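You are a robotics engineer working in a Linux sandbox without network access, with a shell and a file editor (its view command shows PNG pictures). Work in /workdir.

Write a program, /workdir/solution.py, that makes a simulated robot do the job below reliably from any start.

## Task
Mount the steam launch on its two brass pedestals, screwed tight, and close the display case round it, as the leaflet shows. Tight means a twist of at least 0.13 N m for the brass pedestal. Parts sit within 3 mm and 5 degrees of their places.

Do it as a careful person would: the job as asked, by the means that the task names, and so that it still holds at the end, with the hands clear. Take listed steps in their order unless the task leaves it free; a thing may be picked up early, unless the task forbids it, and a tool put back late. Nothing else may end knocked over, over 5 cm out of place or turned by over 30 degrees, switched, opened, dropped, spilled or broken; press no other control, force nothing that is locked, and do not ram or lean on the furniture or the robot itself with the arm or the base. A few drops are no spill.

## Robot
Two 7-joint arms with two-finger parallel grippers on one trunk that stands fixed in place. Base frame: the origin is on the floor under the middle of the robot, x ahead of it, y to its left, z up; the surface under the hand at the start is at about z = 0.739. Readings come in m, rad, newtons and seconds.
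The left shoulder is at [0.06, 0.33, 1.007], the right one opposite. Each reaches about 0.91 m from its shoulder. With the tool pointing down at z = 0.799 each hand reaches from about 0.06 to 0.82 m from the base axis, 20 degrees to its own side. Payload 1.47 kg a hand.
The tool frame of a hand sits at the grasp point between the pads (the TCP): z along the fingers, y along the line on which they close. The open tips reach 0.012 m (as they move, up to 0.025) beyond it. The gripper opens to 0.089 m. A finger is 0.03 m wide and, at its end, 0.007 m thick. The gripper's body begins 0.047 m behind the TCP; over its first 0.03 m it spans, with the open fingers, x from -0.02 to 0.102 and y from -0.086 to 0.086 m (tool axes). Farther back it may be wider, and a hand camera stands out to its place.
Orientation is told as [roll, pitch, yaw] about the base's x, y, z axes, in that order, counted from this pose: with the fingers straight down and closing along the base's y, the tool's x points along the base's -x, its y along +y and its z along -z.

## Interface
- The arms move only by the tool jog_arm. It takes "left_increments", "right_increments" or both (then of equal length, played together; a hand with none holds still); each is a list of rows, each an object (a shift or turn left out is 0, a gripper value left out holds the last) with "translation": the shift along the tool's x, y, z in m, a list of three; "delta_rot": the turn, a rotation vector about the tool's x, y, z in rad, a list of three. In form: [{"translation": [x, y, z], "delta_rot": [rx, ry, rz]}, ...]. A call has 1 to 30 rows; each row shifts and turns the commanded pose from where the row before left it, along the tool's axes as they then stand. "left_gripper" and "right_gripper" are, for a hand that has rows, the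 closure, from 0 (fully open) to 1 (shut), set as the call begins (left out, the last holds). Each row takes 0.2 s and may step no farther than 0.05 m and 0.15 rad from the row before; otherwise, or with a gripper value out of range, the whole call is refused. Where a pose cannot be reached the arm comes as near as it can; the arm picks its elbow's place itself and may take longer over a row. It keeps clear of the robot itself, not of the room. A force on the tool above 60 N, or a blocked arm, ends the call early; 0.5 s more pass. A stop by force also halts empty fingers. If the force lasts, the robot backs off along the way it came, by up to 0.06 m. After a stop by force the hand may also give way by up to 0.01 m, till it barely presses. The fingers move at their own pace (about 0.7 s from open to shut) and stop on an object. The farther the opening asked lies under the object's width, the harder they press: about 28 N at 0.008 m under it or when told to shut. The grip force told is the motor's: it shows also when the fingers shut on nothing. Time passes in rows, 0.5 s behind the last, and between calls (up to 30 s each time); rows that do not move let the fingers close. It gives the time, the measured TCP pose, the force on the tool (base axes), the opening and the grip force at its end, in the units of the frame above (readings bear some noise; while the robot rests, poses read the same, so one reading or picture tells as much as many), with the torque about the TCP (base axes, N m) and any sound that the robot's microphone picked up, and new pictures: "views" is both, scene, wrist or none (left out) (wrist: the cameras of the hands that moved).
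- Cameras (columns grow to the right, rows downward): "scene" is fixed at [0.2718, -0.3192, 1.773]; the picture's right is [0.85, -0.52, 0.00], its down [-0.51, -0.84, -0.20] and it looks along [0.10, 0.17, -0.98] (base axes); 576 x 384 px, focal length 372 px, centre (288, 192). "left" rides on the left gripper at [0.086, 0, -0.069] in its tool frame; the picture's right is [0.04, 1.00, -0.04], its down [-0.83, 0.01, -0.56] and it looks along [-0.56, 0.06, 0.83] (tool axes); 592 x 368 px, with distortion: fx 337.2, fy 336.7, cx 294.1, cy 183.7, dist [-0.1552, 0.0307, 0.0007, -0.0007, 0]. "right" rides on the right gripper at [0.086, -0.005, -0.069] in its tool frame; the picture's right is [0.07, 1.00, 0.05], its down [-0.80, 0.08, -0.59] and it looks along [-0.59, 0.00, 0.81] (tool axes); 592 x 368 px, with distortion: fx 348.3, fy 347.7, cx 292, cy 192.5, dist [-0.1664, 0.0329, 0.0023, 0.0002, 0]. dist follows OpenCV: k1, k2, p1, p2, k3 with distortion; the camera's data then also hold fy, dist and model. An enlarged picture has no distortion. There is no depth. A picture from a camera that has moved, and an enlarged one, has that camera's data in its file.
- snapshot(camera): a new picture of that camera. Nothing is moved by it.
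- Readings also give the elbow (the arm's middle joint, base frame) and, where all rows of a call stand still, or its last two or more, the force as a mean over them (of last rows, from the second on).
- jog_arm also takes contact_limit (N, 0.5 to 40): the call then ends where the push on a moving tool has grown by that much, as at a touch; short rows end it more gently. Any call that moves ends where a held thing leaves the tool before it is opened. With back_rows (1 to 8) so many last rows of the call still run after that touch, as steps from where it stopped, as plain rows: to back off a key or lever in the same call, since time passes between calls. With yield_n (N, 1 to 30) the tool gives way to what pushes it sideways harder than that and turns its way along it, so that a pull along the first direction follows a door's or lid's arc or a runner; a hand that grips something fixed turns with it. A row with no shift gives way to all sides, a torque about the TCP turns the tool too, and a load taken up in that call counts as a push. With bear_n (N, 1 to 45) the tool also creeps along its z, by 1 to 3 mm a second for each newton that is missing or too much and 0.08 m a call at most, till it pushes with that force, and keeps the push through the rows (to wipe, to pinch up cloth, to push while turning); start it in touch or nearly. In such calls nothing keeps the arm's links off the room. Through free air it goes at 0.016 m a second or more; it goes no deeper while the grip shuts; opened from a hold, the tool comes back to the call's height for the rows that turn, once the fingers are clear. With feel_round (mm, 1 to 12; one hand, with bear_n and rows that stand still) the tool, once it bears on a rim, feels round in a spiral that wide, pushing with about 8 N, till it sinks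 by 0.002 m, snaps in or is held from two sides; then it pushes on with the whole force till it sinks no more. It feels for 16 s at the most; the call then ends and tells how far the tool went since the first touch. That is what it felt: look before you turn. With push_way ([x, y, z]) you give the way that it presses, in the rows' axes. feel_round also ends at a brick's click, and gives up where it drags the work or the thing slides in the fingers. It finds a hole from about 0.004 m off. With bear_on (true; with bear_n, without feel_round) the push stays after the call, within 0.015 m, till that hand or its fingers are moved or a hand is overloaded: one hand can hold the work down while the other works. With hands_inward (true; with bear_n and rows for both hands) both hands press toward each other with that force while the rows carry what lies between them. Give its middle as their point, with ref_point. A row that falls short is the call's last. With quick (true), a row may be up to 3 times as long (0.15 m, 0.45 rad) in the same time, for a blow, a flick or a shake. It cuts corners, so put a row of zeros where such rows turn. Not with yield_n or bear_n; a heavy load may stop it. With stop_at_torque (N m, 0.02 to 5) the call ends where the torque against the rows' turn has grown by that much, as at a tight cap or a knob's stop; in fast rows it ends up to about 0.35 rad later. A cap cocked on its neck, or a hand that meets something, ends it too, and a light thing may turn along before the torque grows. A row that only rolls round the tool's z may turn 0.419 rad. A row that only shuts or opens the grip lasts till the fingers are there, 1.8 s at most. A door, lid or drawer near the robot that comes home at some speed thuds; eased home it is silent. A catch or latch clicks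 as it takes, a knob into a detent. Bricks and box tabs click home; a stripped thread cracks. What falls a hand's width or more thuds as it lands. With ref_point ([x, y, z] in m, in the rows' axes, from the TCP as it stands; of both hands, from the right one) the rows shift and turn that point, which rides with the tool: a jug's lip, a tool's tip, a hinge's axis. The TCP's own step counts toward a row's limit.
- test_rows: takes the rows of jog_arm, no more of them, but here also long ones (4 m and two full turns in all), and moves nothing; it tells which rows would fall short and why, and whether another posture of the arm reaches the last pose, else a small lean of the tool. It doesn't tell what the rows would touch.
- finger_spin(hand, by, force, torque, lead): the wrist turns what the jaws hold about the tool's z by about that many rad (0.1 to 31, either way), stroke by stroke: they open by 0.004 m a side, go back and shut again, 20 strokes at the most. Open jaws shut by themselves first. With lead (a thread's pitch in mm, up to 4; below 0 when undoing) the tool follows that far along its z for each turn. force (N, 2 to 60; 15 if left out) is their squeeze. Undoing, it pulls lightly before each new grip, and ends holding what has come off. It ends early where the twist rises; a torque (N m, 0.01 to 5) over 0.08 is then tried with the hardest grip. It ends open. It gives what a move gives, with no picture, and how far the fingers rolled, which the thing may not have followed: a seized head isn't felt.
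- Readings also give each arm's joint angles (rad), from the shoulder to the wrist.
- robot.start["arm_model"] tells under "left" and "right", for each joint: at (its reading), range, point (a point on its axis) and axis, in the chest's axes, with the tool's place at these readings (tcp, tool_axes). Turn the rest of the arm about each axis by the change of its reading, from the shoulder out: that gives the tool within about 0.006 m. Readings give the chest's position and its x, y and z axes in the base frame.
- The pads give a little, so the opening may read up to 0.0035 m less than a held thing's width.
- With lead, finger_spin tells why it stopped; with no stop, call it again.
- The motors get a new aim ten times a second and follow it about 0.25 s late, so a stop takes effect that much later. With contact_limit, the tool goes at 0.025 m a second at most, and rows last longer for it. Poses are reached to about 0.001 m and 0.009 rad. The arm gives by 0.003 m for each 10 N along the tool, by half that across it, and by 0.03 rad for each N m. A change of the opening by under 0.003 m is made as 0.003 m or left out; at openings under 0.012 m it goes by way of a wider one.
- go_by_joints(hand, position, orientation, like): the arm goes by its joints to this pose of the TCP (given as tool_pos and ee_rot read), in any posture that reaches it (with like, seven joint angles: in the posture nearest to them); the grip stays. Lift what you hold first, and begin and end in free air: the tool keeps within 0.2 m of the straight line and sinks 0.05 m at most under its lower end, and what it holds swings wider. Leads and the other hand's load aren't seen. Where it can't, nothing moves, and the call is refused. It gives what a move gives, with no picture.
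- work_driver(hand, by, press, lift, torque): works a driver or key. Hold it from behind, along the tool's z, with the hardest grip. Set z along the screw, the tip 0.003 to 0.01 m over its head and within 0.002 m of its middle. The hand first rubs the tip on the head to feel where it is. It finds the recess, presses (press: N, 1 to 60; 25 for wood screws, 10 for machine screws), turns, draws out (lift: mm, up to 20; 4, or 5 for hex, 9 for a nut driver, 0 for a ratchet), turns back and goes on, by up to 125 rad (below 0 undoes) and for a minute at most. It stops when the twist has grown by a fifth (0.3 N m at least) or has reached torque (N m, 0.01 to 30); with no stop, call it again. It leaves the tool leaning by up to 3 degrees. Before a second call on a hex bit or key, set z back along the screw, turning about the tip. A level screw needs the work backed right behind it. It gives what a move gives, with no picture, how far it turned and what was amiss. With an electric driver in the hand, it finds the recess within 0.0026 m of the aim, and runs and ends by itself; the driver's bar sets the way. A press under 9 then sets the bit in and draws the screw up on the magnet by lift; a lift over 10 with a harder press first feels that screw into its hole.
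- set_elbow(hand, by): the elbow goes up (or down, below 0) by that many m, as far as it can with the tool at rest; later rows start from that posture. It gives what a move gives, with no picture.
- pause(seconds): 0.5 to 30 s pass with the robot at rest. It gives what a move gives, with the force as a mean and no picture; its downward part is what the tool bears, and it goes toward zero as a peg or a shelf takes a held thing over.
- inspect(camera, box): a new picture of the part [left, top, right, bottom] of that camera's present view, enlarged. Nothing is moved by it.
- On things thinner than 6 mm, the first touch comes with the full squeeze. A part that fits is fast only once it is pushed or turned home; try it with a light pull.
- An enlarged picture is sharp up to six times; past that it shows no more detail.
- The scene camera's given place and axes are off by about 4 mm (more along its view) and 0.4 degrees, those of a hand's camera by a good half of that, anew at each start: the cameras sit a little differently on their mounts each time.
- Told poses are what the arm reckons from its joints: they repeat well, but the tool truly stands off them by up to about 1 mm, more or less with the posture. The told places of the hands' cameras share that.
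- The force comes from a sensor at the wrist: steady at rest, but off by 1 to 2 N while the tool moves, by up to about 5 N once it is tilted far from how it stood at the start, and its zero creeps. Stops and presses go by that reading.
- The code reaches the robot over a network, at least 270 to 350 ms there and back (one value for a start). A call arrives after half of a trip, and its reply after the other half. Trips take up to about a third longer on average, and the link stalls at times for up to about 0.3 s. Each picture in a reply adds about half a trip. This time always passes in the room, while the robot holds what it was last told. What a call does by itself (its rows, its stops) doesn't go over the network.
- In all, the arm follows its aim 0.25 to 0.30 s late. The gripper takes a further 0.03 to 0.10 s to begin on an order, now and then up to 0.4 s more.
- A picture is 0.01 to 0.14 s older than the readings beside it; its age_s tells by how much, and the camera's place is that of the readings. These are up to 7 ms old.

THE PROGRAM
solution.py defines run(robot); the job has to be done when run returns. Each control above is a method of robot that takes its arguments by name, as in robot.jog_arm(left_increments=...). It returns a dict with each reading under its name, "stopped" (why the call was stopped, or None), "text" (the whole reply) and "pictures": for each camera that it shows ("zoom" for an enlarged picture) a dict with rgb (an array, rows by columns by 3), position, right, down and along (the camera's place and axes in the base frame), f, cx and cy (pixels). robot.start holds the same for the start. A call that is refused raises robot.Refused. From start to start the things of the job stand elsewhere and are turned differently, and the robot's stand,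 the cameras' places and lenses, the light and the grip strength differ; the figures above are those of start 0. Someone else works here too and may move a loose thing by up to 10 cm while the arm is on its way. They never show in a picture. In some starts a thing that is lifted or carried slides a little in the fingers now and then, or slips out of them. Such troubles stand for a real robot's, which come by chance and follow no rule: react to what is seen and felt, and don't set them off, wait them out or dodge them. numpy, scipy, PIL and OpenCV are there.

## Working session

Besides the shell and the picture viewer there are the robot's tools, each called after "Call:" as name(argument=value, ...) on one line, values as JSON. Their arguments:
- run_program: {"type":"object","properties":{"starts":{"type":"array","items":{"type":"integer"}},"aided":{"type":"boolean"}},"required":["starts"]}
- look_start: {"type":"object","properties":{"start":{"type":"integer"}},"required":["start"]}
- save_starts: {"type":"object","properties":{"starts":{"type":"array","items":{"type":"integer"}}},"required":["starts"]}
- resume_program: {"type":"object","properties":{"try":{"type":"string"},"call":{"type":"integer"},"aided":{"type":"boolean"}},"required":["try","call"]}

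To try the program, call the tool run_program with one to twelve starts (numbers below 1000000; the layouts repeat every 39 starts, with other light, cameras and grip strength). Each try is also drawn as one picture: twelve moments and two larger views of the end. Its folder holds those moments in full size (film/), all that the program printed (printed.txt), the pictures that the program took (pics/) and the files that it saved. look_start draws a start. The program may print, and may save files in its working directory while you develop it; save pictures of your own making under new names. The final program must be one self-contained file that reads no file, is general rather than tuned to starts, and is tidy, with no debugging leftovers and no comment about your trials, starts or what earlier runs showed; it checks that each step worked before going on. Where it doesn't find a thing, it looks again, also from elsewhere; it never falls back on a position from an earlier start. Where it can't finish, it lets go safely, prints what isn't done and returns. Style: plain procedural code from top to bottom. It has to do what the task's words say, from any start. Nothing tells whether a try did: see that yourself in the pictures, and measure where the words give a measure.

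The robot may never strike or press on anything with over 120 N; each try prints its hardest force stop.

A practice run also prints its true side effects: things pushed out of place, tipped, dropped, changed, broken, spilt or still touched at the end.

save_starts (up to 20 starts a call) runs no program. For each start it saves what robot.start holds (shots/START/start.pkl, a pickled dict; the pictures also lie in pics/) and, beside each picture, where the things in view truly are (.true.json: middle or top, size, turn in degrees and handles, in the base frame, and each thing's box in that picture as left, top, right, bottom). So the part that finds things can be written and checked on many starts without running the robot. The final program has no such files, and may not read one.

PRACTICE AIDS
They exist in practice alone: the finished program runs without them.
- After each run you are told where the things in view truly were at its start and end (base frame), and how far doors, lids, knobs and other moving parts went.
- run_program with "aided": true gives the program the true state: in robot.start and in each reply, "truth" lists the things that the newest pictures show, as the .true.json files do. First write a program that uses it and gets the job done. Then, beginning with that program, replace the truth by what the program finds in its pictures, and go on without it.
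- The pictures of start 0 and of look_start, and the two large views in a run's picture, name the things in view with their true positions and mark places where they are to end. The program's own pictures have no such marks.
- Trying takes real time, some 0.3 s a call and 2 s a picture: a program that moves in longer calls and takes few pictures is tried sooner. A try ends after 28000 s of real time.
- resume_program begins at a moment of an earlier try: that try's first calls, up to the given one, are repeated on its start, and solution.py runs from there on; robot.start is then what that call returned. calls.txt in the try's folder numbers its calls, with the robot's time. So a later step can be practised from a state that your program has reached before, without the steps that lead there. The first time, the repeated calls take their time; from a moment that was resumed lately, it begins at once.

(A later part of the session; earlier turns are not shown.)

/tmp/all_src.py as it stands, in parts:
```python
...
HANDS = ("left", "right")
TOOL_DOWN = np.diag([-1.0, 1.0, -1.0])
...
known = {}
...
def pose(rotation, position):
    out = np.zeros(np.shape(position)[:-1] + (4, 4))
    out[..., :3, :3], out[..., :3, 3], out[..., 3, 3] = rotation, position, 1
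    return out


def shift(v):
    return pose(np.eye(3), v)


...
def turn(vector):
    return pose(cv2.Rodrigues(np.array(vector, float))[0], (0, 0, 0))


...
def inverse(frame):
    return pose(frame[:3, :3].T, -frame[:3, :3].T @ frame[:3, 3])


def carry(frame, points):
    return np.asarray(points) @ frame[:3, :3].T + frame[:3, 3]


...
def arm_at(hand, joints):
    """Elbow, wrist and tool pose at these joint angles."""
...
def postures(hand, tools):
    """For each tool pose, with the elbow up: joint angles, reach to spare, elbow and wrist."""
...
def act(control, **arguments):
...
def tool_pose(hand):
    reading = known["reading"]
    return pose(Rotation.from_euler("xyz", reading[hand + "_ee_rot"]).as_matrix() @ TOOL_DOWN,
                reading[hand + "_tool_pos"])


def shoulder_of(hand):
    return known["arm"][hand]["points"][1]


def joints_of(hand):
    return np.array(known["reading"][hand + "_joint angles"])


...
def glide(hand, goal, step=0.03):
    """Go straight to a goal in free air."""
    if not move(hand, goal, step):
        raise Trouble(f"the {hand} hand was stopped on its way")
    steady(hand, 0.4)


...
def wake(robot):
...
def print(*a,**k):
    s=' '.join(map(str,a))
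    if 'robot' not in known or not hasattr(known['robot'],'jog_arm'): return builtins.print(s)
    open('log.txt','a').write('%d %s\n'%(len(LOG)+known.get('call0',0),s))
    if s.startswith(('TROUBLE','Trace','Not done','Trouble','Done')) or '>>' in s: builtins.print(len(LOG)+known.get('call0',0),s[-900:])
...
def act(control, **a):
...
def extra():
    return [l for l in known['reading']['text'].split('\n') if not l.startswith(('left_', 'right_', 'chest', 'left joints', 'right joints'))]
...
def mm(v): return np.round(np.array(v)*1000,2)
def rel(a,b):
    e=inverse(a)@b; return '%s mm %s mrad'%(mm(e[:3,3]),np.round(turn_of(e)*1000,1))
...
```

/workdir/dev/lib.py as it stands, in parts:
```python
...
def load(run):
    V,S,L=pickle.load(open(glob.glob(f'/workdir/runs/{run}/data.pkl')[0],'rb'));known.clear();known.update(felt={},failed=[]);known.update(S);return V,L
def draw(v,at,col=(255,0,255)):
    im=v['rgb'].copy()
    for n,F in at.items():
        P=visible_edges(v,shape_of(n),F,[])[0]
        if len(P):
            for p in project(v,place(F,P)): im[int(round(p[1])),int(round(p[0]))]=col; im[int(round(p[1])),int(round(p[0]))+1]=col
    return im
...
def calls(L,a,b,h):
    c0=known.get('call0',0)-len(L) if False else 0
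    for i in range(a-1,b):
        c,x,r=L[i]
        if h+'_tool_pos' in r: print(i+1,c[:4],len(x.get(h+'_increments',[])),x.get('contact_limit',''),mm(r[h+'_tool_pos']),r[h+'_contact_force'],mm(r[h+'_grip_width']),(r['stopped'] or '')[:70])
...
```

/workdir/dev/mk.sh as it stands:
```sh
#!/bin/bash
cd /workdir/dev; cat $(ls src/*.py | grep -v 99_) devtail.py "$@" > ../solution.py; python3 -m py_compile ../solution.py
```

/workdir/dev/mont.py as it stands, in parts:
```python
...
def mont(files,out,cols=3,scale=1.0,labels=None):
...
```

```bash
cd /workdir/dev && ./r <<'E'
for run,cs in (('031_start12',(409,)),('031_start18',(392,423,437))):
    V,L=load(run);B=known['at']['board'];print(run,'shoulder',mm(carry(inverse(B),shoulder_of('right'))))
    for c in cs:
        for i in range(c-5,c+2):
            k,a,r=L[i]
            if 'right_elbow' in r and ('right_increments' in a or a.get('hand')=='right'):
                T=pose(Rotation.from_euler("xyz", r["right_ee_rot"]).as_matrix() @ TOOL_DOWN,r["right_tool_pos"])
                e,w,_=arm_at('right',r['right_joint angles'])
                print(i+1,k,len(a.get('right_increments',[])),'tool',mm(carry(inverse(B),T[:3,3])).round(),'elbow',mm(carry(inverse(B),r['right_elbow'])).round(),'planned',mm(carry(inverse(B),postures('right',T)[2][0])).round(),'wrist',mm(carry(inverse(B),w)).round(),np.round(r['right_joint angles'],2),(r['stopped'] or '')[:50])
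E
```

```text
031_start12 shoulder [-477.7  -438.61  256.05]
406 jog_arm 9 tool [ -66. -177.  339.] elbow [-489. -489.  549.] planned [-511. -465.  551.] wrist [-233. -250.  522.] [ 0.94 -0.34 -0.31  2.19 -0.59  0.87 -1.68] 
407 jog_arm 9 tool [ -58. -308.  329.] elbow [-513. -507.  543.] planned [-536. -465.  547.] wrist [-210. -332.  537.] [ 0.76 -0.42 -0.36  2.21 -0.5   1.07 -1.36] 
408 set_elbow 0 tool [ -58. -308.  329.] elbow [-514. -507.  544.] planned [-536. -464.  547.] wrist [-210. -330.  537.] [ 0.76 -0.42 -0.36  2.21 -0.5   1.07 -1.36] 
409 jog_arm 9 tool [ -84. -394.  319.] elbow [-540. -509.  539.] planned [-556. -455.  543.] wrist [-208. -392.  546.] [ 0.56 -0.48 -0.35  2.23 -0.39  1.22 -1.08] stopped in row 9 (right hand): the arm was blocked
410 jog_arm 11 tool [-174. -502.  316.] elbow [-599. -492.  522.] planned [-591. -415.  530.] wrist [-250. -503.  563.] [ 0.19 -0.62 -0.35  2.27 -0.2   1.47 -0.24] 
411 set_elbow 0 tool [-174. -502.  316.] elbow [-598. -464.  527.] planned [-591. -415.  530.] wrist [-250. -497.  563.] [ 0.02 -0.6  -0.23  2.27 -0.13  1.45 -0.32] 
031_start18 shoulder [-359.58 -367.9   251.48]
388 jog_arm 24 tool [  48. -165.  259.] elbow [-310. -346.  544.] planned [-311. -348.  544.] wrist [  12. -213.  510.] [-2.18 -0.    2.35  1.89  0.14  1.35 -2.12] 
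390 jog_arm 23 tool [ 127. -124.  245.] elbow [-252. -236.  496.] planned [-226. -301.  509.] wrist [  82. -128.  499.] [-2.25 -0.48  2.27  1.46  0.34  1.5  -0.14] 
392 jog_arm 15 tool [ -33. -418.  296.] elbow [-415. -547.  483.] planned [-463. -368.  531.] wrist [-102. -403.  545.] [-2.29  0.81  2.41  2.25 -0.7   1.66  0.89] stopped in row 12 (right hand): the arm was blocke
393 jog_arm 17 tool [ -65. -477.  305.] elbow [-332. -412.  544.] planned [-330. -372.  548.] wrist [  19. -424.  544.] [-2.33  0.17  2.06  1.87 -0.36  1.99  1.96] 
394 jog_arm 17 tool [ -84. -510.  311.] elbow [-501. -504.  475.] planned [-461. -315.  526.] wrist [-159. -517.  558.] [-2.77  0.85  2.45  2.24 -0.49  1.62  2.99] 
423 jog_arm 15 tool [ -84. -508.  310.] elbow [-499. -519.  466.] planned [-464. -315.  525.] wrist [-159. -517.  557.] [-2.71  0.89  2.43  2.24 -0.53  1.64  3.04] 
424 set_elbow 0 tool [ -84. -509.  311.] elbow [-501. -444.  503.] planned [-463. -315.  526.] wrist [-160. -502.  557.] [-3.05  0.72  2.59  2.26 -0.35  1.52  2.83] 
437 jog_arm 24 tool [ -70. -390.  301.] elbow [-498. -523.  464.] planned [-488. -327.  517.] wrist [-157. -475.  529.] [-2.68  0.91  2.48  2.37 -0.24  1.45  2.49] stopped in row 9 (right hand): the arm was blocked
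438 jog_arm 20 tool [ -84. -508.  312.] elbow [-499. -518.  468.] planned [-463. -315.  525.] wrist [-159. -516.  559.] [-2.71  0.88  2.44  2.24 -0.53  1.64  3.03] 
439 set_elbow 0 tool [ -84. -508.  312.] elbow [-502. -466.  493.] planned [-463. -315.  526.] wrist [-159. -506.  559.] [-2.94  0.76  2.54  2.25 -0.4   1.55  2.88] 
```

```bash
cd /workdir/dev && ./r <<'E'
V,L=load('031_start18')
print(known['arm']['right']['range'])
for h in HANDS:
  last=0;o=[]
  for i,(k,a,r) in enumerate(L):
    if h+'_joint angles' in r:
        j=r[h+'_joint angles']
        if abs(j[2]-last)>.35: o.append('%d%s(%.1f %.2f %.1f)'%(i+1,k[0],*j[:3]));last=j[2]
  print(h,' '.join(o))
print([r['text'].split('\n')[0][:200] for k,a,r in L if k=='set_elbow'][:6])
V,L=load('031_start7')
v=[v for v in V if v['call']==254][0]
v2=[v for v in V if v['call']==255][0]
mont([draw(v,{'base':v['at']['base']}),draw(v,{'base':v2['at']['base']})],'/tmp/a.png',2)
E
cat mont.py
```

```text
[[-3.0543  3.0543]
 [-2.0246  2.0595]
 [-3.0543  3.0543]
 [-0.0524  3.1591]
 [-3.0543  3.0543]
 [-1.6581  3.1067]
 [-3.0543  3.0543]]
left 1s(-1.1 -0.29 0.5) 13j(-0.6 -0.58 -0.1) 17j(0.5 0.49 0.7) 34j(-0.3 -0.62 -0.3) 58j(0.4 0.18 0.0) 62j(-0.0 -0.69 -0.5) 78j(0.5 -0.47 0.3) 88j(1.2 1.00 -0.2) 95j(0.1 -0.73 -0.6) 96s(-0.4 -0.59 -0.2) 125j(0.3 -0.80 -0.6) 126s(-0.4 -0.60 -0.2) 132j(-0.2 0.25 0.7) 134j(-0.8 -0.58 0.1) 170j(0.3 0.19 0.5) 205j(0.1 1.02 0.9) 206j(0.4 0.84 0.4) 208j(0.1 1.01 0.9) 209j(0.4 0.83 0.3) 211j(0.1 1.01 0.9) 212j(0.4 0.83 0.3) 214j(0.1 1.01 0.9) 215j(0.4 0.83 0.3) 217j(0.1 1.00 0.9) 218j(0.4 0.84 0.4) 241j(-0.3 -0.60 -0.3) 375j(0.1 0.60 0.5) 381j(-0.7 -0.58 -0.0) 396j(0.0 0.50 0.5) 436j(-0.5 -0.58 -0.2) 440j(-0.1 0.17 0.3) 453j(-0.5 -0.58 -0.2) 472j(0.3 -0.81 -0.6) 496j(0.1 -0.19 0.7) 498j(-0.3 -0.61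 -0.3) 504j(0.0 0.17 0.1) 586j(0.2 0.53 0.5) 609j(-0.5 -0.58 -0.1)
right 1s(1.3 -0.74 -0.9) 4s(0.7 -0.45 -0.6) 7j(0.4 -0.29 -0.2) 14j(0.2 -0.50 0.3) 16j(-0.1 -0.64 -0.4) 35j(0.4 0.35 0.1) 55j(-0.2 -0.62 -0.3) 63j(-0.1 -0.62 0.2) 64j(-0.1 -0.14 0.6) 67j(0.2 -0.25 0.2) 77j(-0.4 -0.59 -0.2) 97j(-0.2 -0.57 0.4) 98j(-0.1 0.18 0.8) 119j(0.1 -0.21 0.3) 122j(-0.5 -0.58 -0.1) 127j(-0.4 -0.73 0.7) 128s(0.3 -0.52 0.2) 130j(-0.0 -0.67 -0.5) 131s(-0.6 -0.58 -0.1) 135j(-0.7 -0.31 0.9) 139j(-0.8 0.72 1.4) 140s(-0.2 0.22 0.7) 144j(-0.8 0.33 1.2) 155j(-1.2 -0.21 1.7) 164j(-2.1 0.45 2.3) 305j(-1.1 0.08 1.8) 307s(-2.5 -0.28 2.9) 340j(-2.1 -0.40 2.5) 371j(-1.2 -0.36 1.7) 373s(-2.4 -0.44 2.4) 393j(-2.3 0.17 2.1) 394j(-2.8 0.85 2.4) 462j(-1.9 -0.11 2.0) 499j(-1.7 -1.29 1.7) 501j(-1.0 -1.36 0.9) 503j(-0.2 -0.64 -0.4) 535j(0.4 0.28 0.1) 551j(0.0 -0.69 -0.5) 588j(0.1 -0.81 0.2) 597j(-0.4 -0.60 -0.2) 615j(-0.3 -0.37 0.2) 624j(-0.4 -0.13 0.6) 642j(-0.7 -0.57 -0.0)
['time_s: 1.0', 'time_s: 8.8', 'time_s: 13.0', 'time_s: 244.6', 'time_s: 317.5', 'time_s: 322.4']
import sys
from PIL import Image, ImageDraw
def mont(files,out,cols=3,scale=1.0,labels=None):
    ims=[Image.open(f).convert('RGB') if isinstance(f,str) else Image.fromarray(f) for f in files]
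    w=int(max(i.width for i in ims)*scale);h=int(max(i.height for i in ims)*scale)
    rows=(len(ims)+cols-1)//cols
    M=Image.new('RGB',(w*cols,h*rows))
    for k,i in enumerate(ims):
        i=i.resize((int(i.width*scale),int(i.height*scale)),Image.LANCZOS)
        d=ImageDraw.Draw(i)
        d.text((2,2),str(labels[k]) if labels else (files[k][-40:] if isinstance(files[k],str) else str(k)),fill=(255,255,0))
        M.paste(i,((k%cols)*w,(k//cols)*h))
    M.save(out)
if __name__=='__main__':
    mont(sys.argv[4:],sys.argv[1],int(sys.argv[2]),float(sys.argv[3]))
```

View /tmp/a.png

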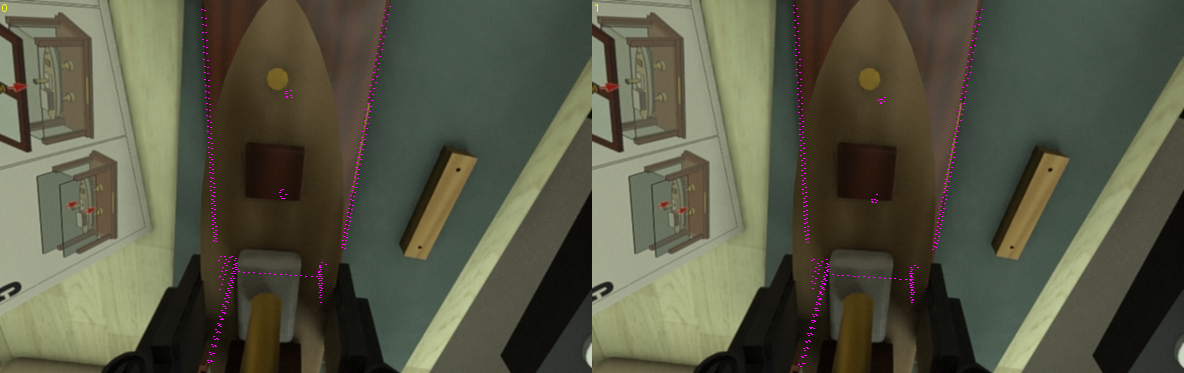

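```bash
cd /workdir/dev && cat > exp13.py <<'E'
def run(robot):
    wake(robot)
    known["at"]["board"] = shift((0.45, 0.1, .75))
    def reset(h,j3=0):
        T=tool_pose(h);j=postures(h,T)[0][0];j0=joints_of(h);t=known['reading']['time_s'];j[2]=j3
        try: r=act('go_by_joints',hand=h,position=known['reading'][h+'_tool_pos'],orientation=known['reading'][h+'_ee_rot'],like=j.tolist())
        except robot.Refused as e: builtins.print('refused',e);return
        builtins.print(h,j0.round(2),j.round(2),joints_of(h).round(2),round(r['time_s']-t,1),rel(T,tool_pose(h)),r['stopped'],[l[:150] for l in extra()[1:]])
    for h in HANDS: reset(h)
    for h in HANDS:
        known['aim'][h]=tool_pose(h)
        glide(h,shift((-.1,.05,0))@known['aim'][h]@turn((0,.3,-.5)))
        builtins.print(rel(known['aim'][h],tool_pose(h)))
        reset(h);reset(h);reset(h,.5)
        known['aim'][h]=tool_pose(h)
        glide(h,shift((.02,0,0))@known['aim'][h]);builtins.print(joints_of(h),rel(known['aim'][h],tool_pose(h)))
E
./mk.sh exp13.py
```

```text
(no output)
```

Call:
run_program(starts=[0], aided=true)

```text
start 0: the program ran to its end; ended at 24 s after 12 calls; force stops 0; side effects: none; picture: runs/032_start0/film.png
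truly, at the start (base frame, m): display case base middle [0.437, -0.066, 0.817], turned -80.0 degrees; model steam launch middle [0.271, 0.125, 0.789], turned 87.0 degrees; display case lid middle [0.392, -0.388, 0.766], turned 6.0 degrees; long pane middle [0.449, 0.261, 0.81], turned -3.0 degrees; short pane middle [0.511, 0.176, 0.81], turned -3.0 degrees; long pane middle [0.447, 0.227, 0.81], turned -3.0 degrees; short pane middle [0.509, 0.143, 0.81], turned -3.0 degrees; brass pedestal middle [0.466, 0.12, 0.763], turned 97.0 degrees; brass pedestal middle [0.308, -0.197, 0.763], turned 23.0 degrees; display case project board middle [0.412, -0.054, 0.755], turned -93.0 degrees; display case leaflet middle [0.766, -0.07, 0.872], turned -85.0 degrees
truly, at the end (base frame, m): display case base middle [0.437, -0.066, 0.817], turned -80.0 degrees; model steam launch middle [0.271, 0.125, 0.789], turned 87.0 degrees; display case lid middle [0.392, -0.388, 0.766], turned 6.0 degrees; long pane middle [0.449, 0.261, 0.81], turned -3.0 degrees; short pane middle [0.511, 0.176, 0.81], turned -3.0 degrees; long pane middle [0.447, 0.227, 0.81], turned -3.0 degrees; short pane middle [0.509, 0.143, 0.81], turned -3.0 degrees; brass pedestal middle [0.466, 0.12, 0.763], turned 97.0 degrees; brass pedestal middle [0.308, -0.197, 0.763], turned 23.0 degrees; display case project board middle [0.412, -0.054, 0.755], turned -93.0 degrees; display case leaflet middle [0.766, -0.07, 0.872], turned -85.0 degrees
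left [ 0.68 -0.12 -0.17  2.04 -0.02  1.23 -2.62] [ 0.5  -0.12  0.    2.03 -0.    1.22 -2.64] [ 0.52 -0.12 -0.02  2.04 -0.    1.22 -2.64] 1.2 [-0.1  0.1  0. ] mm [0. 0. 0.] mrad None []
right [ 1.54 -0.64 -1.18  2.01 -0.59  1.44 -2.6 ] [ 0.05 -0.16  0.    2.05  0.    1.26 -3.1 ] [ 0.32 -0.17 -0.26  2.05 -0.04  1.26 -3.06] 2.4 [ 0.  -0.1  0.2] mm [-4. -0. -0.] mrad None []
[ 0.21 -0.04 -0.13] mm [ 0.7  0.5 -0.1] mrad
left [ 0.46 -0.3  -0.06  2.19  0.16  1.49 -2.27] [ 0.39 -0.3   0.    2.19  0.18  1.49 -2.29] [ 0.4  -0.3  -0.01  2.19  0.18  1.49 -2.28] 1.1 [-0.45 -0.22  0.27] mm [-2.6  1.8  2.1] mrad None []
left [ 0.4  -0.3  -0.01  2.19  0.18  1.49 -2.28] [ 0.39 -0.3   0.    2.19  0.18  1.5  -2.29] [ 0.4  -0.3  -0.01  2.19  0.17  1.49 -2.28] 1.1 [-0.05  0.09 -0.01] mm [0. 0. 0.] mrad None []
left [ 0.4  -0.3  -0.01  2.19  0.17  1.49 -2.28] [ 0.39 -0.3   0.5   2.19  0.18  1.5  -2.29] [ 0.14 -0.31  0.22  2.19  0.23  1.51 -2.35] 1.5 [ 0.09 -0.18  0.01] mm [-1.  0.  0.] mrad None []
[ 0.134 -0.241  0.209  2.129  0.213  1.506 -2.349] [-0.25  0.26 -0.12] mm [0. 0. 0.] mrad
[-0.21 -0.49  0.4 ] mm [ 3.   0.5 -1.1] mrad
right [ 1.46 -0.51 -1.02  2.06 -0.34  1.66 -3.06] [ 0.22 -0.22  0.    2.08 -0.01  1.58  2.85] [ 0.24 -0.22 -0.02  2.08 -0.02  1.58  2.86] 7.7 [-0.07  0.24  0.52] mm [ 0.3  4.1 -0.7] mrad None []
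right [ 0.24 -0.22 -0.02  2.08 -0.02  1.58  2.86] [ 0.22 -0.22  0.    2.08 -0.01  1.58  2.85] [ 0.24 -0.22 -0.02  2.08 -0.02  1.58  2.86] 1.1 [ 0.06  0.01 -0.19] mm [ 0.6 -1.9 -2.1] mrad None []
right [ 0.24 -0.22 -0.02  2.08 -0.02  1.58  2.86] [ 0.22 -0.22  0.5   2.08 -0.01  1.58  2.85] [-0.03 -0.23  0.22  2.08  0.02  1.58  2.81] 1.4 [ 0.02 -0.09  0.1 ] mm [-0.6  0.9  2. ] mrad None []
[-0.035 -0.159  0.223  2.011  0.009  1.583  2.812] [-0.02 -0.29 -0.09] mm [ 0.3  0.1 -1.1] mrad
```

```bash
cd /workdir/dev && ./lg 031_start18 60 642 "plan\|over\|hunt\|in hand launch\|watch" | grep -v "glance pede\|glance sh\|glance lo" | sed 's/mrad//;s/ mm / /' | cut -c1-120 | awk '$1>150' | head -110
```

```text
158 down -0.26 [-1.41 -3.41 0.53] [-5.4 4.2 -0.1]  [-1.1 -0.5 3.7]
165 measure pedestal 1 right 0.99 err [-1. 0.2 -1.9] -0.239
175 grip pedestal 1 left 24.9 24.68 0 [-0.13 0.38 0.34] [1.9 -3.2 -0.3]  [-0.2 -0.2 0. ]
182 down 0.85 [-0.37 0.65 0.99] [-5.4 5.3 -5.3]  [0. 0.4 2.5]
189 measure pedestal 1 left 0.93 err [0.1 0.3 -0.8] 1.0
194 grip pedestal 1 left 24.9 24.68 0 [0.94 -0.04 0.59] [-0.2 0.8 -0.7]  [-0.2 -0.3 0.2]
194 sector left 0.030949217894134837 3.141592653589793
197 glance base 0.9 [0.03 -0.73 -0. ] [0. -0. 1.3]  err [-0.2 0.7 0. ]
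199 glance base 0.91 [0.23 0.12 -0. ] [0. 0. -0.3]  err [-0.3 1. 0. ]
200 in hand pedestal 1 0.96 [-1.29 -0.17 -0.23] [-5.2 6.8 25.5]  err [-0.3 0.4 -0.3]
202 on stud [-0.54 0.14 1.31] [0.1 3.6 0. ]  [-1.4 1.6 1.9]
238 glance base 0.97 [0.39 -0.04 -0. ] [0. 0. 2.8]  err [-0.1 0.4 0. ]
240 == checkpoint p1 call 240 t 586.7 cpu 81
245 measure pedestal 2 right 0.68 err [-1.3 -1.5 -2. ] 1.0
252 grip pedestal 2 right 24.4 24.68 0 [0.27 -0.54 -0.09] [1.8 1. 0.5]  [-0.1 -0.4 0.1]
252 sector right -3.327660321044014 3.141592653589793
255 glance base 0.9 [-1.21 1.21 -0. ] [0. -0. -6.2]  err [-1.6 -0.4 0. ]
257 glance base 0.79 [-1.18 -0.42 0. ] [-0. 0. 4.5]  err [-1.6 -1.7 0. ]
258 in hand pedestal 2 0.98 [-0.65 -0.38 -0.44] [-7.6 1.7 -8. ]  err [-0.9 -1.8 -3. ]
262 on stud [-0.04 0.44 -0.47] [0.4 -0.5 -1. ]  [-4.1 -1.3 8.6]
292 glance base 0.71 [1.39 1.03 -0. ] [0. -0. -15.2]  err [-1.1 -0.1 0. ]
294 == checkpoint p2 call 294 t 722.4 cpu 88
294 == checkpoint peds call 294 t 722.4 cpu 88
298 measure launch right 0.91 err [-1.4 -1.1 -2.8] 1.0
300 glance launch 0.96 [-0.56 0.04 0.09] [0. -0. -0.]  err [-0.9 -0.8 -2.7]
303 grip launch right 45.5 46.55 0 [-0.8 -0.59 0.32] [-2.6 -0.4 1.7]  [-0.3 -0.3 0. ]
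308 glance base 0.85 [-7.13 1.29 -0. ] [0. -0. 19.8]  err [-4.6 -6.4 0. ]
315 feel (0, 0, 0) [0.23 -0.26 -2.4 ] [-4.4 -0.1 1. ]  [-1.4 -0.8 4.6] [0.0, 0.03, 0.0]
321 feel (2, 0, 0) [1.89 -0.16 -2.14] [-2.8 1.1 -1.2]  [-0.8 -1.5 4.5] [-0.06, 0.0, -0.03]
327 feel (-2, 0, 0) [-2.1 0.08 -2.31] [2.8 -5. -0.1]  [-1.8 -1. 4.5] [0.02, -0.02, 0.0]
333 feel (0, 2, 0) [-0. 1.59 -2.3 ] [1.2 -0.3 -0.5]  [-1.4 -0.8 4.5] [0.05, -0.01, 0.01]
339 feel (0, -2, 0) [-0.52 -2.33 -1.95] [1.9 -1.2 0.3]  [-1.5 -0.6 4.3] [-0.02, 0.03, 0.01]
340 Trouble: the launch does not go in
342 glance base 0.88 [3.11 -1.86 -0. ] [-0. -0. -17.3]  err [-1.9 -4. 0. ]
347 feel (0, 0, 0) [1.72 -0.18 -9.09] [0.6 -3.8 5.4]  [0.7 2.3 0. ] [0.13, -0.07, 0.02]
350 push [1.58 -1.45 -2.93] [-1.4 -1.8 3.4]  [-2.6 0.8 9.1]
358 confirm launch 0.92 0.93 [-0.25 -0.18 0.14] [1.1 0.8 1.3] 
358 == checkpoint launch call 358 t 821.4 cpu 96
363 measure short pane 1 right 0.89 err [-0.3 -1.3 -3.9] 1.0
369 grip short pane 1 right 2.9 2.98 0 [-0.17 -0.03 -0.06] [0.6 -2.7 -0.1]  [-0.4 1.2 0.5]
374 glance base 0.92 [0.63 -0.7 -0. ] [0. 0. 5.3]  err [0.2 0.5 0. ]
376 in hand short pane 1 0.78 [7.7 -0. 1.1] [-0. -73.4 -0. ]  err [-0.2 -0.8 -0.3]
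378 in hand short pane 1 0.81 [-0.48 -0. -0. ] [0. -1.2 -0. ]  err [0.7 -0.1 0.3]
380 feel (0, 0, 0) [0.42 0.45 -10.96] [-2.8 -1.9 -0.9]  [0.3 -1.5 -0.8] [0.17, 0.08, -0.06]
384 down [-0.12 0.07 -0.2 ] [-3.8 -1.9 -4.3]  [-1.5 -3.1 9. ] [0.19, 0.58, -0.04]
391 confirm short pane 1 0.89 1.0 [0.25 -0.63 1.01] [0. -4.3 0.9] 
391 == checkpoint s1 call 391 t 905.9 cpu 102
392 [392] stop: stopped in row 12 (right hand): the arm was blocked
392 [392] >> the right forearm leant on something, up to 49 N
392 Trouble: the right hand was stopped on its way
393 [393] >> the right forearm leant on something, up to 11 N
404 slot -1 [0.03 0. 0. 0. ]
404 slot 1 [-0.41 -0.08 -0.04 -0.1 ]
404 search [(0.86, 0.64), (0.85, 0.64), (0.86, 0.65), (0.86, 0.64), (0.85, 0.65), (0.86, 0.65)] err [-0.1 0.9 -0.4]
408 measure short pane 2 left 0.9 err [-1. 1.2 -0.7] 1.0
413 grip short pane 2 left 2.9 2.98 0 [-0.33 0.33 0.21] [3.6 4.2 -1.2]  [0. 0. -0.2]
416 glance base 0.89 [-0.02 -0.31 -0. ] [0. -0. 1.7]  err [0. 0.4 0. ]
418 in hand short pane 2 0.83 [-0.99 0. 1.03] [0. 5.9 -0. ]  err [-0.2 0.2 0.7]
420 in hand short pane 2 0.87 [-0.21 0. 0.15] [-0. 1.3 -0. ]  err [-0.6 0.1 1.2]
422 feel (0, 0, 0) [-0.03 0.11 -10.42] [0. -2. 0.6]  [0.5 0.2 -0.3] [-0.09, 0.0, 0.01]
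423 [423] >> the right forearm leant on something, up to 10 N
428 down [-0.34 0.29 0.43] [2. 0. 1.6]  [-0.7 0.5 6.6] [0.01, 0.09, 0.02]
435 confirm short pane 2 0.93 1.0 [0.2 -0.7 -0.9] [-0. -3.4 5. ] 
435 == checkpoint s2 call 435 t 1008.2 cpu 113
437 [437] stop: stopped in row 9 (right hand): the arm was blocked
437 [437] >> the right forearm leant on something, up to 70 N
437 Trouble: the right hand was stopped on its way
448 slot -1 [-0.07 -0.1 0.01 0. ]
448 slot 1 [-0.24 -0.15 -0.05 -0. ]
448 search [(0.94, 0.73), (0.94, 0.73), (0.94, 0.73), (0.94, 0.73), (0.94, 0.73), (0.94, 0.73), (0.85, 0.43)] err [-1.5 
452 measure long pane 1 left 0.96 err [-1.3 1.1 -0.9] 1.0
460 grip long pane 1 right 2.9 2.98 0 [0.96 -0.02 0.39] [-1. 2. -3.4]  [-0.7 0.9 1.5]
463 glance base 0.87 [-2.97 0.78 -0. ] [0. 0. -4.3]  err [-2.1 -1.7 0. ]
466 in hand long pane 1 0.79 [-0.54 0.02 -11.16] [-0. 25.5 -0. ]  err [-1.2 -3.4 -0.4]
469 in hand long pane 1 0.72 [-0.58 -0. 0.29] [-0. -3.9 -0. ]  err [-1. -1.5 -0.5]
471 feel (0, 0, 0) [0.33 -0.17 -9.36] [-2.9 -3.4 -0.9]  [-0.3 -0.9 2.2] [-0.13, 0.02, 0.01]
492 down [7.61 8.07 58.8 ] [20.8 -140.3 -1.7]  [-2. 1.9 9.9] [-0.42, 0.29, -0.12]
493 Trouble: the long pane 1 sticks
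495 glance base 0.93 [-0.09 -0.65 -0. ] [0. 0. -0.6]  err [-1.5 -1. 0. ]
497 in hand long pane 1 0.41 [-17.44 -0.59 -25.89] [-0. 116.7 0. ]  err [6.2 18.4 -34.5]
497 Trouble: the long pane 1 does not sit in the fingers as it should
499 [499] stop: stopped in row 23 (right hand): the held thing left the tool
499 Trouble: the long pane 1 slipped out of the fingers
512 slot -1 [0.02 0.2 0.06 0. ]
512 slot 1 [0.1 -0.11 -0.04 0. ]
512 search [(0.29, -0.13), (0.24, 0.06), (0.21, 0.01), (0.23, 0.02), (0.26, -0.0), (0.84, 0.64), (0.63, 0.45), (0.84, 0.
516 measure long pane 1 left 0.92 err [-0.3 0.6 -0.1] 0.117
520 measure long pane 1 left 0.9 err [-0.7 0.9 -0.2] 0.109
530 grip long pane 1 left 16.5 2.98 27.6 [-3.27 -2.17 0.41] [10.1 -2.5 -10.2]  [0.8 1.6 4.6]
533 glance base 0.34 [0.84 0.37 -0. ] [-0. -0. -20.9]  err [-16.6 -85.1 0. ]
538 measure base right 0.46 err [-8.9 -39.7 0. ] 1.0
546 rough base 0.86 err [-0.6 0.6 0. ]
550 measure base right 0.89 err [-0.6 0.1 0. ] 1.0
552 Trouble: the base has moved
554 glance base 0.87 [0.92 0.2 -0. ] [0. 0. 1.]  err [-0.6 1.1 0. ]
557 in hand long pane 1 0.79 [13.52 0.02 -13.19] [0. -113.1 -0. ]  err [0.3 0.5 0. ]
560 in hand long pane 1 0.77 [0.6 0. -2.3] [0. -0.3 -0. ]  err [1.4 1.1 -0.6]
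562 feel (0, 0, 0) [-0.1 -0.11 -10.88] [2.6 1.1 0.8]  [0.1 0.4 -0.4] [-0.03, -0.02, -0.03]
568 down [-0.41 -1.44 -2.52] [-2.6 1.1 2.8]  [-1.5 2.6 7.2] [0.03, 0.04, 0.0]
575 confirm long pane 1 0.89 1.0 [0.24 -0.12 -0.18] [0. -4.1 2.7] 
575 == checkpoint l1 call 575 t 1362.4 cpu 156
579 measure long pane 2 left 0.95 err [-1.5 1.1 -0.2] 1.0
584 grip long pane 2 left 2.9 2.98 0 [0.69 -0.15 0.19] [-0.6 -1.7 -0.2]  [0.4 -0.3 0.1]
587 glance base 0.83 [-0.5 -0.45 -0. ] [-0. -0. 1.8]  err [-0.3 0.7 0. ]
590 in hand long pane 2 0.87 [1.8 -0. 0.24] [-0. -6.2 0. ]  err [-0. 0.6 0. ]
593 in hand long pane 2 0.79 [-0.33 -0. -0.36] [-0. 2.4 0. ]  err [-0.1 1. 0.1]
595 feel (0, 0, 0) [0.35 0.29 -10.14] [-2. -3.5 -1.1]  [0.6 0. -0.2] [0.04, 0.03, -0.02]
601 down [0.35 0.51 -0.38] [-0. -3.5 -1.1]  [-0.6 0.4 7.9] [0.14, 0.16, -0.02]
608 confirm long pane 2 0.88 1.0 [-0.01 -0.24 -0.06] [0. 0.1 0.2] 
608 == checkpoint l2 call 608 t 1436.7 cpu 162
```

```bash
cd /workdir/dev && ./lg 031_start18 0 157 "plan\|over\|hunt" | sed 's/mrad//;s/ mm / /' | cut -c1-150; grep -h "calib\|touch" ../runs/031_start{4,7,12}/log.txt ../runs/028*/log.txt | sed 's/  */ /g' | grep touch | cut -c1-110;  ./r <<'E'
V,L=load('031_start18');calls(L,472,493,'right')
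print(L[479][2]['text'][-400:])
E
```

```text
9 board [1.62 16.31 13.93] [-0. 0. 1.2]  0.8337078651685393 1.0282095418557595
15 rough base 0.8 err [-1.2 -1.5 2.9]
15 rough lid 0.96 err [-1. -2.2 1.4]
15 rough launch 0.88 err [2.7 -1.9 4.9]
26 calib left 0.95 1.0332 [-0.65 3.03 1.11 0.45 -6.38 -6. -0.37] [2.97 0.07 -1.52] [0. -0. -12.4] 
28 glance base 0.83 [-0. -0. -0.] [-0. -0. 0.]  err [-0.4 1.2 -0. ]
33 touch -0.43 0.95 1.0335 [-0.7 2.85 1.39 0.53 -6.48 -5.99 -0.38]
44 calib right 0.93 1.0345 [-2.86 -1.91 1.04 -2.84 -0.37 5.52 -4.04] [-0.38 0.55 0.77] [0. -0. -2.7] 
46 glance base 0.94 [-0. -0. -0.] [0. -0. -0.]  err [-1. 0.9 0.3]
51 touch -0.3 0.93 1.0345 [-2.85 -2.05 1.27 -2.8 -0.41 5.68 -3.79]
51 rough lid 0.94 err [-1.6 0. -1.2]
51 rough launch 0.96 err [-0.7 1.4 0.7]
53 plate -0.06543684
61 long pane 1 0.93 err [-1.6 1.3 -0.8]
61 long pane 2 0.86 err [-1.5 0. 0.6]
61 short pane 1 0.89 err [0.4 0.2 -0.5]
61 short pane 2 0.88 err [-0. 0.7 -1. ]
61 == checkpoint survey call 61 t 153.8 cpu 26
69 measure pedestal 1 right 0.86 err [-0.8 0.2 -0.9] 0.001
71 glance pedestal 1 0.11 [-0.48 -0.02 0.01] [0. -0. 0.]  err [-7.3 -74.9 -1. ]
71 Trouble: the pedestal 1 has moved
76 measure pedestal 2 right 0.93 err [-0.2 -0.8 -1.3] 0.002
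80 glance pedestal 2 0.92 [-0.27 0.89 -0.46] [-0. 0. -0.]  err [-0. 0. -0.7]
83 grip pedestal 2 left 24.4 24.68 0 [-0.98 -0.13 0.12] [1.3 1.5 1.4]  [0.4 -0.5 0.3]
91 down 0.97 [-0.54 -0.24 -1.38] [-7.5 0.4 -4.6]  [-0.9 -0.3 3.9]
102 measure pedestal 2 right 0.84 err [-0.8 -0.1 -1. ] 1.0
104 glance pedestal 2 0.94 [-0.1 -0.05 0.22] [0. 0. 0.]  err [-0.9 -0.2 -0.8]
111 grip pedestal 2 right 36.0 24.68 0 [0.56 -0.31 -4.06] [1.4 -1.4 1.3]  [0.1 -0.2 6. ]
113 Trouble: the fingers did not get hold of the pedestal 2
121 measure pedestal 1 right 0.28 err [11.3 -104. 32.1] -0.994
141 measure pedestal 1 right 0.69 err [-0.2 -0.5 0.1] -0.264
146 glance pedestal 1 0.89 [0.53 -1.12 0.01] [-0. -0. -0.]  err [-1. -1.1 -0.6]
149 grip pedestal 1 right 24.9 24.68 0 [0.31 -0.17 0.22] [5. -5.1 -4.9]  [-0.7 -0.9 0.7]
39 touch -0.04 0.96 1.0487 [-0.45 1.71 2.71 0.15 -1.64 0.41 -5.19]
59 touch -0.83 0.98 1.0475 [-1.65 -0.75 0.46 -0.91 1.78 2.64 -2.12]
38 touch 0.34 0.97 1.032 [-0.51 -1.06 -6.78 0.42 0.42 -0.36 -1.01]
57 touch -0.17 0.95 1.032 [-4.41 1.26 0.06 -0.69 1.68 -0.43 -0.87]
33 touch None 0.96 1.0298 [ 1.4 1.27 -2.57 3.6 -2.16 1.66 -3.38]
53 touch -0.56 0.95 1.029 [-0.57 0.19 -2.37 -0.36 -1.11 -1.92 -4.62]
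33 touch -2.2 0.94 1.011 [-2.2 0.57 -1.37 2.07 0.84 1.08 0.19]
55 touch 0.41 0.94 1.0105 [ 1.2 -1.81 1.62 -1.22 0.23 2.81 -0.98]
33 touch 0.29 0.96 0.996 [-1.51 0.72 -0.96 0.03 0.76 1.48 0.96]
51 touch -0.82 0.97 0.9972 [-1.55 1.76 7. -3.02 -0.59 -1. -1.22]
33 touch -2.1 0.94 1.0476 [-0.43 0.18 2.08 -4.35 -0.44 2.34 -3.97]
52 touch 0.05 0.95 1.0462 [-0.96 1.23 -3.17 -1.57 3.18 -3.06 -3.21]
31 touch None 0.95 1.0296 [ 1.51 0.95 -2.22 3.14 -2.48 1.58 -4.07]
50 touch -0.2 0.94 1.0283 [-0.41 0.25 -3.04 0.61 -0.76 -2.14 -0.92]
31 touch -0.24 0.95 1.0212 [ 0.07 2.39 -2.24 -5.87 -3.48 -1.71 -3.35]
49 touch -0.67 0.96 1.0203 [-1.43 -0.68 5.28 1.64 -1.59 1.19 -1.2 ]
34 touch 0.9 0.95 0.9857 [-2.19 -0.27 0.37 -6.48 -3.07 4.74 -2.17]
53 touch -1.04 0.93 0.9853 [-2.84 0.96 -0.93 -0.42 -1.82 -1.88 0.98]
38 touch -0.44 0.97 1.0473 [-0.76 1.35 2.71 -0.81 -0.45 -0.15 -2.45]
57 touch 0.45 0.98 1.0468 [-1.68 -0.46 0.98 0.4 1.37 3.36 -2.79]
38 touch -0.16 0.97 1.0321 [-0.54 -1.25 -6.7 -0.1 0.29 -0.4 -0.92]
57 touch -0.95 0.94 1.0322 [-4.27 1.33 -0.14 -0.72 1.06 -0.08 -0.58]
472 jog_ 0  [ 610.3 -124.  1012.7] [-0.3, -0.9, 0.5] 2.9 
473 set_ 0  [ 610.3 -124.2 1012.7] [-0.4, -0.9, 0.5] 2.9 
474 jog_ 23 8 [ 610.7 -123.8  982.4] [-0.5, -0.2, 2.1] 2.9 stopped in row 9 (right hand): the force on the tool changed by as muc
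475 jog_ 2  [ 610.8 -123.6  982. ] [0.0, 0.1, 5.9] 2.9 
476 jog_ 1  [ 610.5 -123.4  981.5] [0.1, 1.1, 7.5] 2.9 
477 jog_ 1  [ 610.7 -123.3  981.2] [0.3, 1.1, 8.1] 2.9 
478 jog_ 16 8 [ 611.8 -121.4  977.9] [-0.5, -0.3, 0.4] 2.9 stopped in row 3 (right hand): the force on the tool changed by as muc
479 jog_ 3  [ 612.5 -121.4  977.2] [-0.4, 0.4, 3.2] 2.9 
480 jog_ 2  [ 612.8 -120.8  976.1] [0.0, 1.5, 6.1] 2.9 
481 jog_ 16 8 [ 614.  -119.6  972.7] [-0.4, -0.6, 2.7] 2.9 stopped in row 4 (right hand): the force on the tool changed by as muc
482 jog_ 2  [ 614.3 -119.   972.1] [-0.3, 0.4, 4.0] 2.9 
483 jog_ 2  [ 614.5 -118.5  971.2] [-0.1, 0.6, 5.8] 2.9 
484 jog_ 1  [ 614.2 -118.3  970.9] [0.1, 1.4, 7.0] 2.9 
485 jog_ 14 8 [ 615.9 -118.1  969. ] [-1.1, 0.1, 2.4] 3.2 stopped in row 3 (right hand): the force on the tool changed by as muc
486 jog_ 2  [ 616.4 -117.7  968.2] [-1.1, 1.1, 5.2] 3.2 
487 jog_ 1  [ 616.3 -117.5  967.4] [-0.6, 1.9, 6.7] 3.2 
488 jog_ 1  [ 616.2 -117.3  967. ] [-0.5, 1.8, 7.6] 3.2 
489 jog_ 14 8 [ 617.6 -116.1  964.3] [-1.6, 0.3, 2.9] 3.2 stopped in row 3 (right hand): the force on the tool changed by as muc
490 jog_ 2  [ 618.4 -116.   963.9] [-1.3, 1.4, 4.7] 3.2 
491 jog_ 2  [ 618.1 -115.9  963.9] [-0.9, 1.3, 6.6] 3.2 
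492 jog_ 1  [ 618.5 -116.1  963.9] [-2.0, 1.9, 9.9] 3.2 
493 jog_ 9  [ 619.  -108.2 1030.7] [-0.5, -0.4, -0.3] 2.9 
ght_grip_width: 0.0029
right_grasp_force: 25.0
right_joint angles: [-2.021, -0.367, 2.068, 1.923, 1.215, 1.066, -1.792]
right_elbow: [0.1568, -0.2349, 1.2719]
right joints allow a turn about the tool's z of: [4.887, -1.222]
chest position: [0.0001, -0.0001, 1.007]
chest axes: [[1.0, 0.0, 0.0], [0.0, 1.0, -0.0001], [0.0, 0.0001, 1.0]]
hardest press of base, trunk or arm so far: 65 N
stops so far: 2
```

```bash
cd /workdir/dev && ./r <<'E'
V,L=load('031_start18')
def TP(r,h='right'): return pose(Rotation.from_euler("xyz", r[h+"_ee_rot"]).as_matrix() @ TOOL_DOWN,r[h+"_tool_pos"])
T0=TP(L[472][2]);print(T0.round(2))
for i in (473,476,477,479,480,484,488,491,492): print(i+1,rel(T0,TP(L[i][2])),L[i][2]['right_wrist_torque'])
print(L[477][2]['stopped']);print(L[477][2]['text'][:400])
vs=[v for v in V if v['call'] in (457,458,466,469,495,497,101,102,104)]
mont([draw(v,{n:v['at'][n] for n in ('long pane 1','pedestal 2')}) for v in vs],'/tmp/a.png',3,.8,[v['call'] for v in vs])
E
grep "plan long pane 1" ../runs/031_start18/log.txt | head -8
```

```text
[[ 0.23  0.95  0.22  0.61]
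 [ 0.67 -0.32  0.67 -0.12]
 [ 0.7  -0.   -0.71  1.01]
 [ 0.    0.    0.    1.  ]]
474 [-20.99   0.36  21.85] mm [  1.8 -12.   -2.8] mrad [-0.15, 0.02, -0.04]
477 [-21.5    0.21  23.04] mm [  0.6 -17.   -5.7] mrad [-0.67, 0.23, 0.0]
478 [-22.3    0.66  26.9 ] mm [ -2.4 -33.   -7.9] mrad [-0.02, -0.04, -0.03]
480 [-22.94   1.43  28.79] mm [ -4.4 -45.   -8. ] mrad [-0.45, 0.14, -0.05]
481 [-24.26   2.2   32.27] mm [ -9.5 -72.9 -12.9] mrad [-0.27, 0.07, 0.0]
485 [-25.42   3.54  36.32] mm [ -14.  -103.9  -14.3] mrad [-0.19, 0.07, -0.11]
489 [-27.01   4.54  41.37] mm [ -18.5 -137.9  -13.4] mrad [-0.24, 0.13, -0.18]
492 [-27.08   5.39  41.85] mm [ -17.2 -141.8  -17.4] mrad [-0.42, 0.29, -0.12]
493 [25.41  3.13 -0.14] mm [ -17.8 -128.8  -18.8] mrad [0.03, -0.05, -0.03]
stopped in row 3 (right hand): the force on the tool changed by as much as was asked; the commanded pose now lies on the row's line, as far along as the tool got
time_s: 1116.3
left_tool_pos: [0.2967, 0.5293, 1.0687]
left_ee_rot: [0.002, -0.003, 1.202]
left_contact_force: [0.1, 0.0, -0.3]
left_wrist_torque: [0.0, 0.01, 0.0]
left_grip_width: 0.0884
left_grasp_force: 0.0
left_joint angles: [-0.264, -0.618, -0.312, 2.269, -0.182, 1.466, -2.442]
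left_elbow: [-0.069, 0.312, 1.2751]
right_tool_pos: [0.6118, -0.1214, 0.9779]
right_ee_rot: [0.005, 0.749, -1.885]
r
435    plan long pane 1 [('right', -1.38, 0.8)]
435    plan long pane 1 [('left', -0.19, 0.0), ('right', -1.38, 0.8)]
435    plan long pane 1 [('right', -1.38, 0.8)]
437    plan long pane 1 [('right', -1.38, 0.8)]
452    plan long pane 1 [('right', -1.07, 0.8), ('left', -2.82, 0.86)]
516    plan long pane 1 [('left', -5.95, 3.23), ('left', -6.68, 3.73), ('left', -8.15, 4.23)]
520    plan long pane 1 [('left', -8.17, 4.23)]
```

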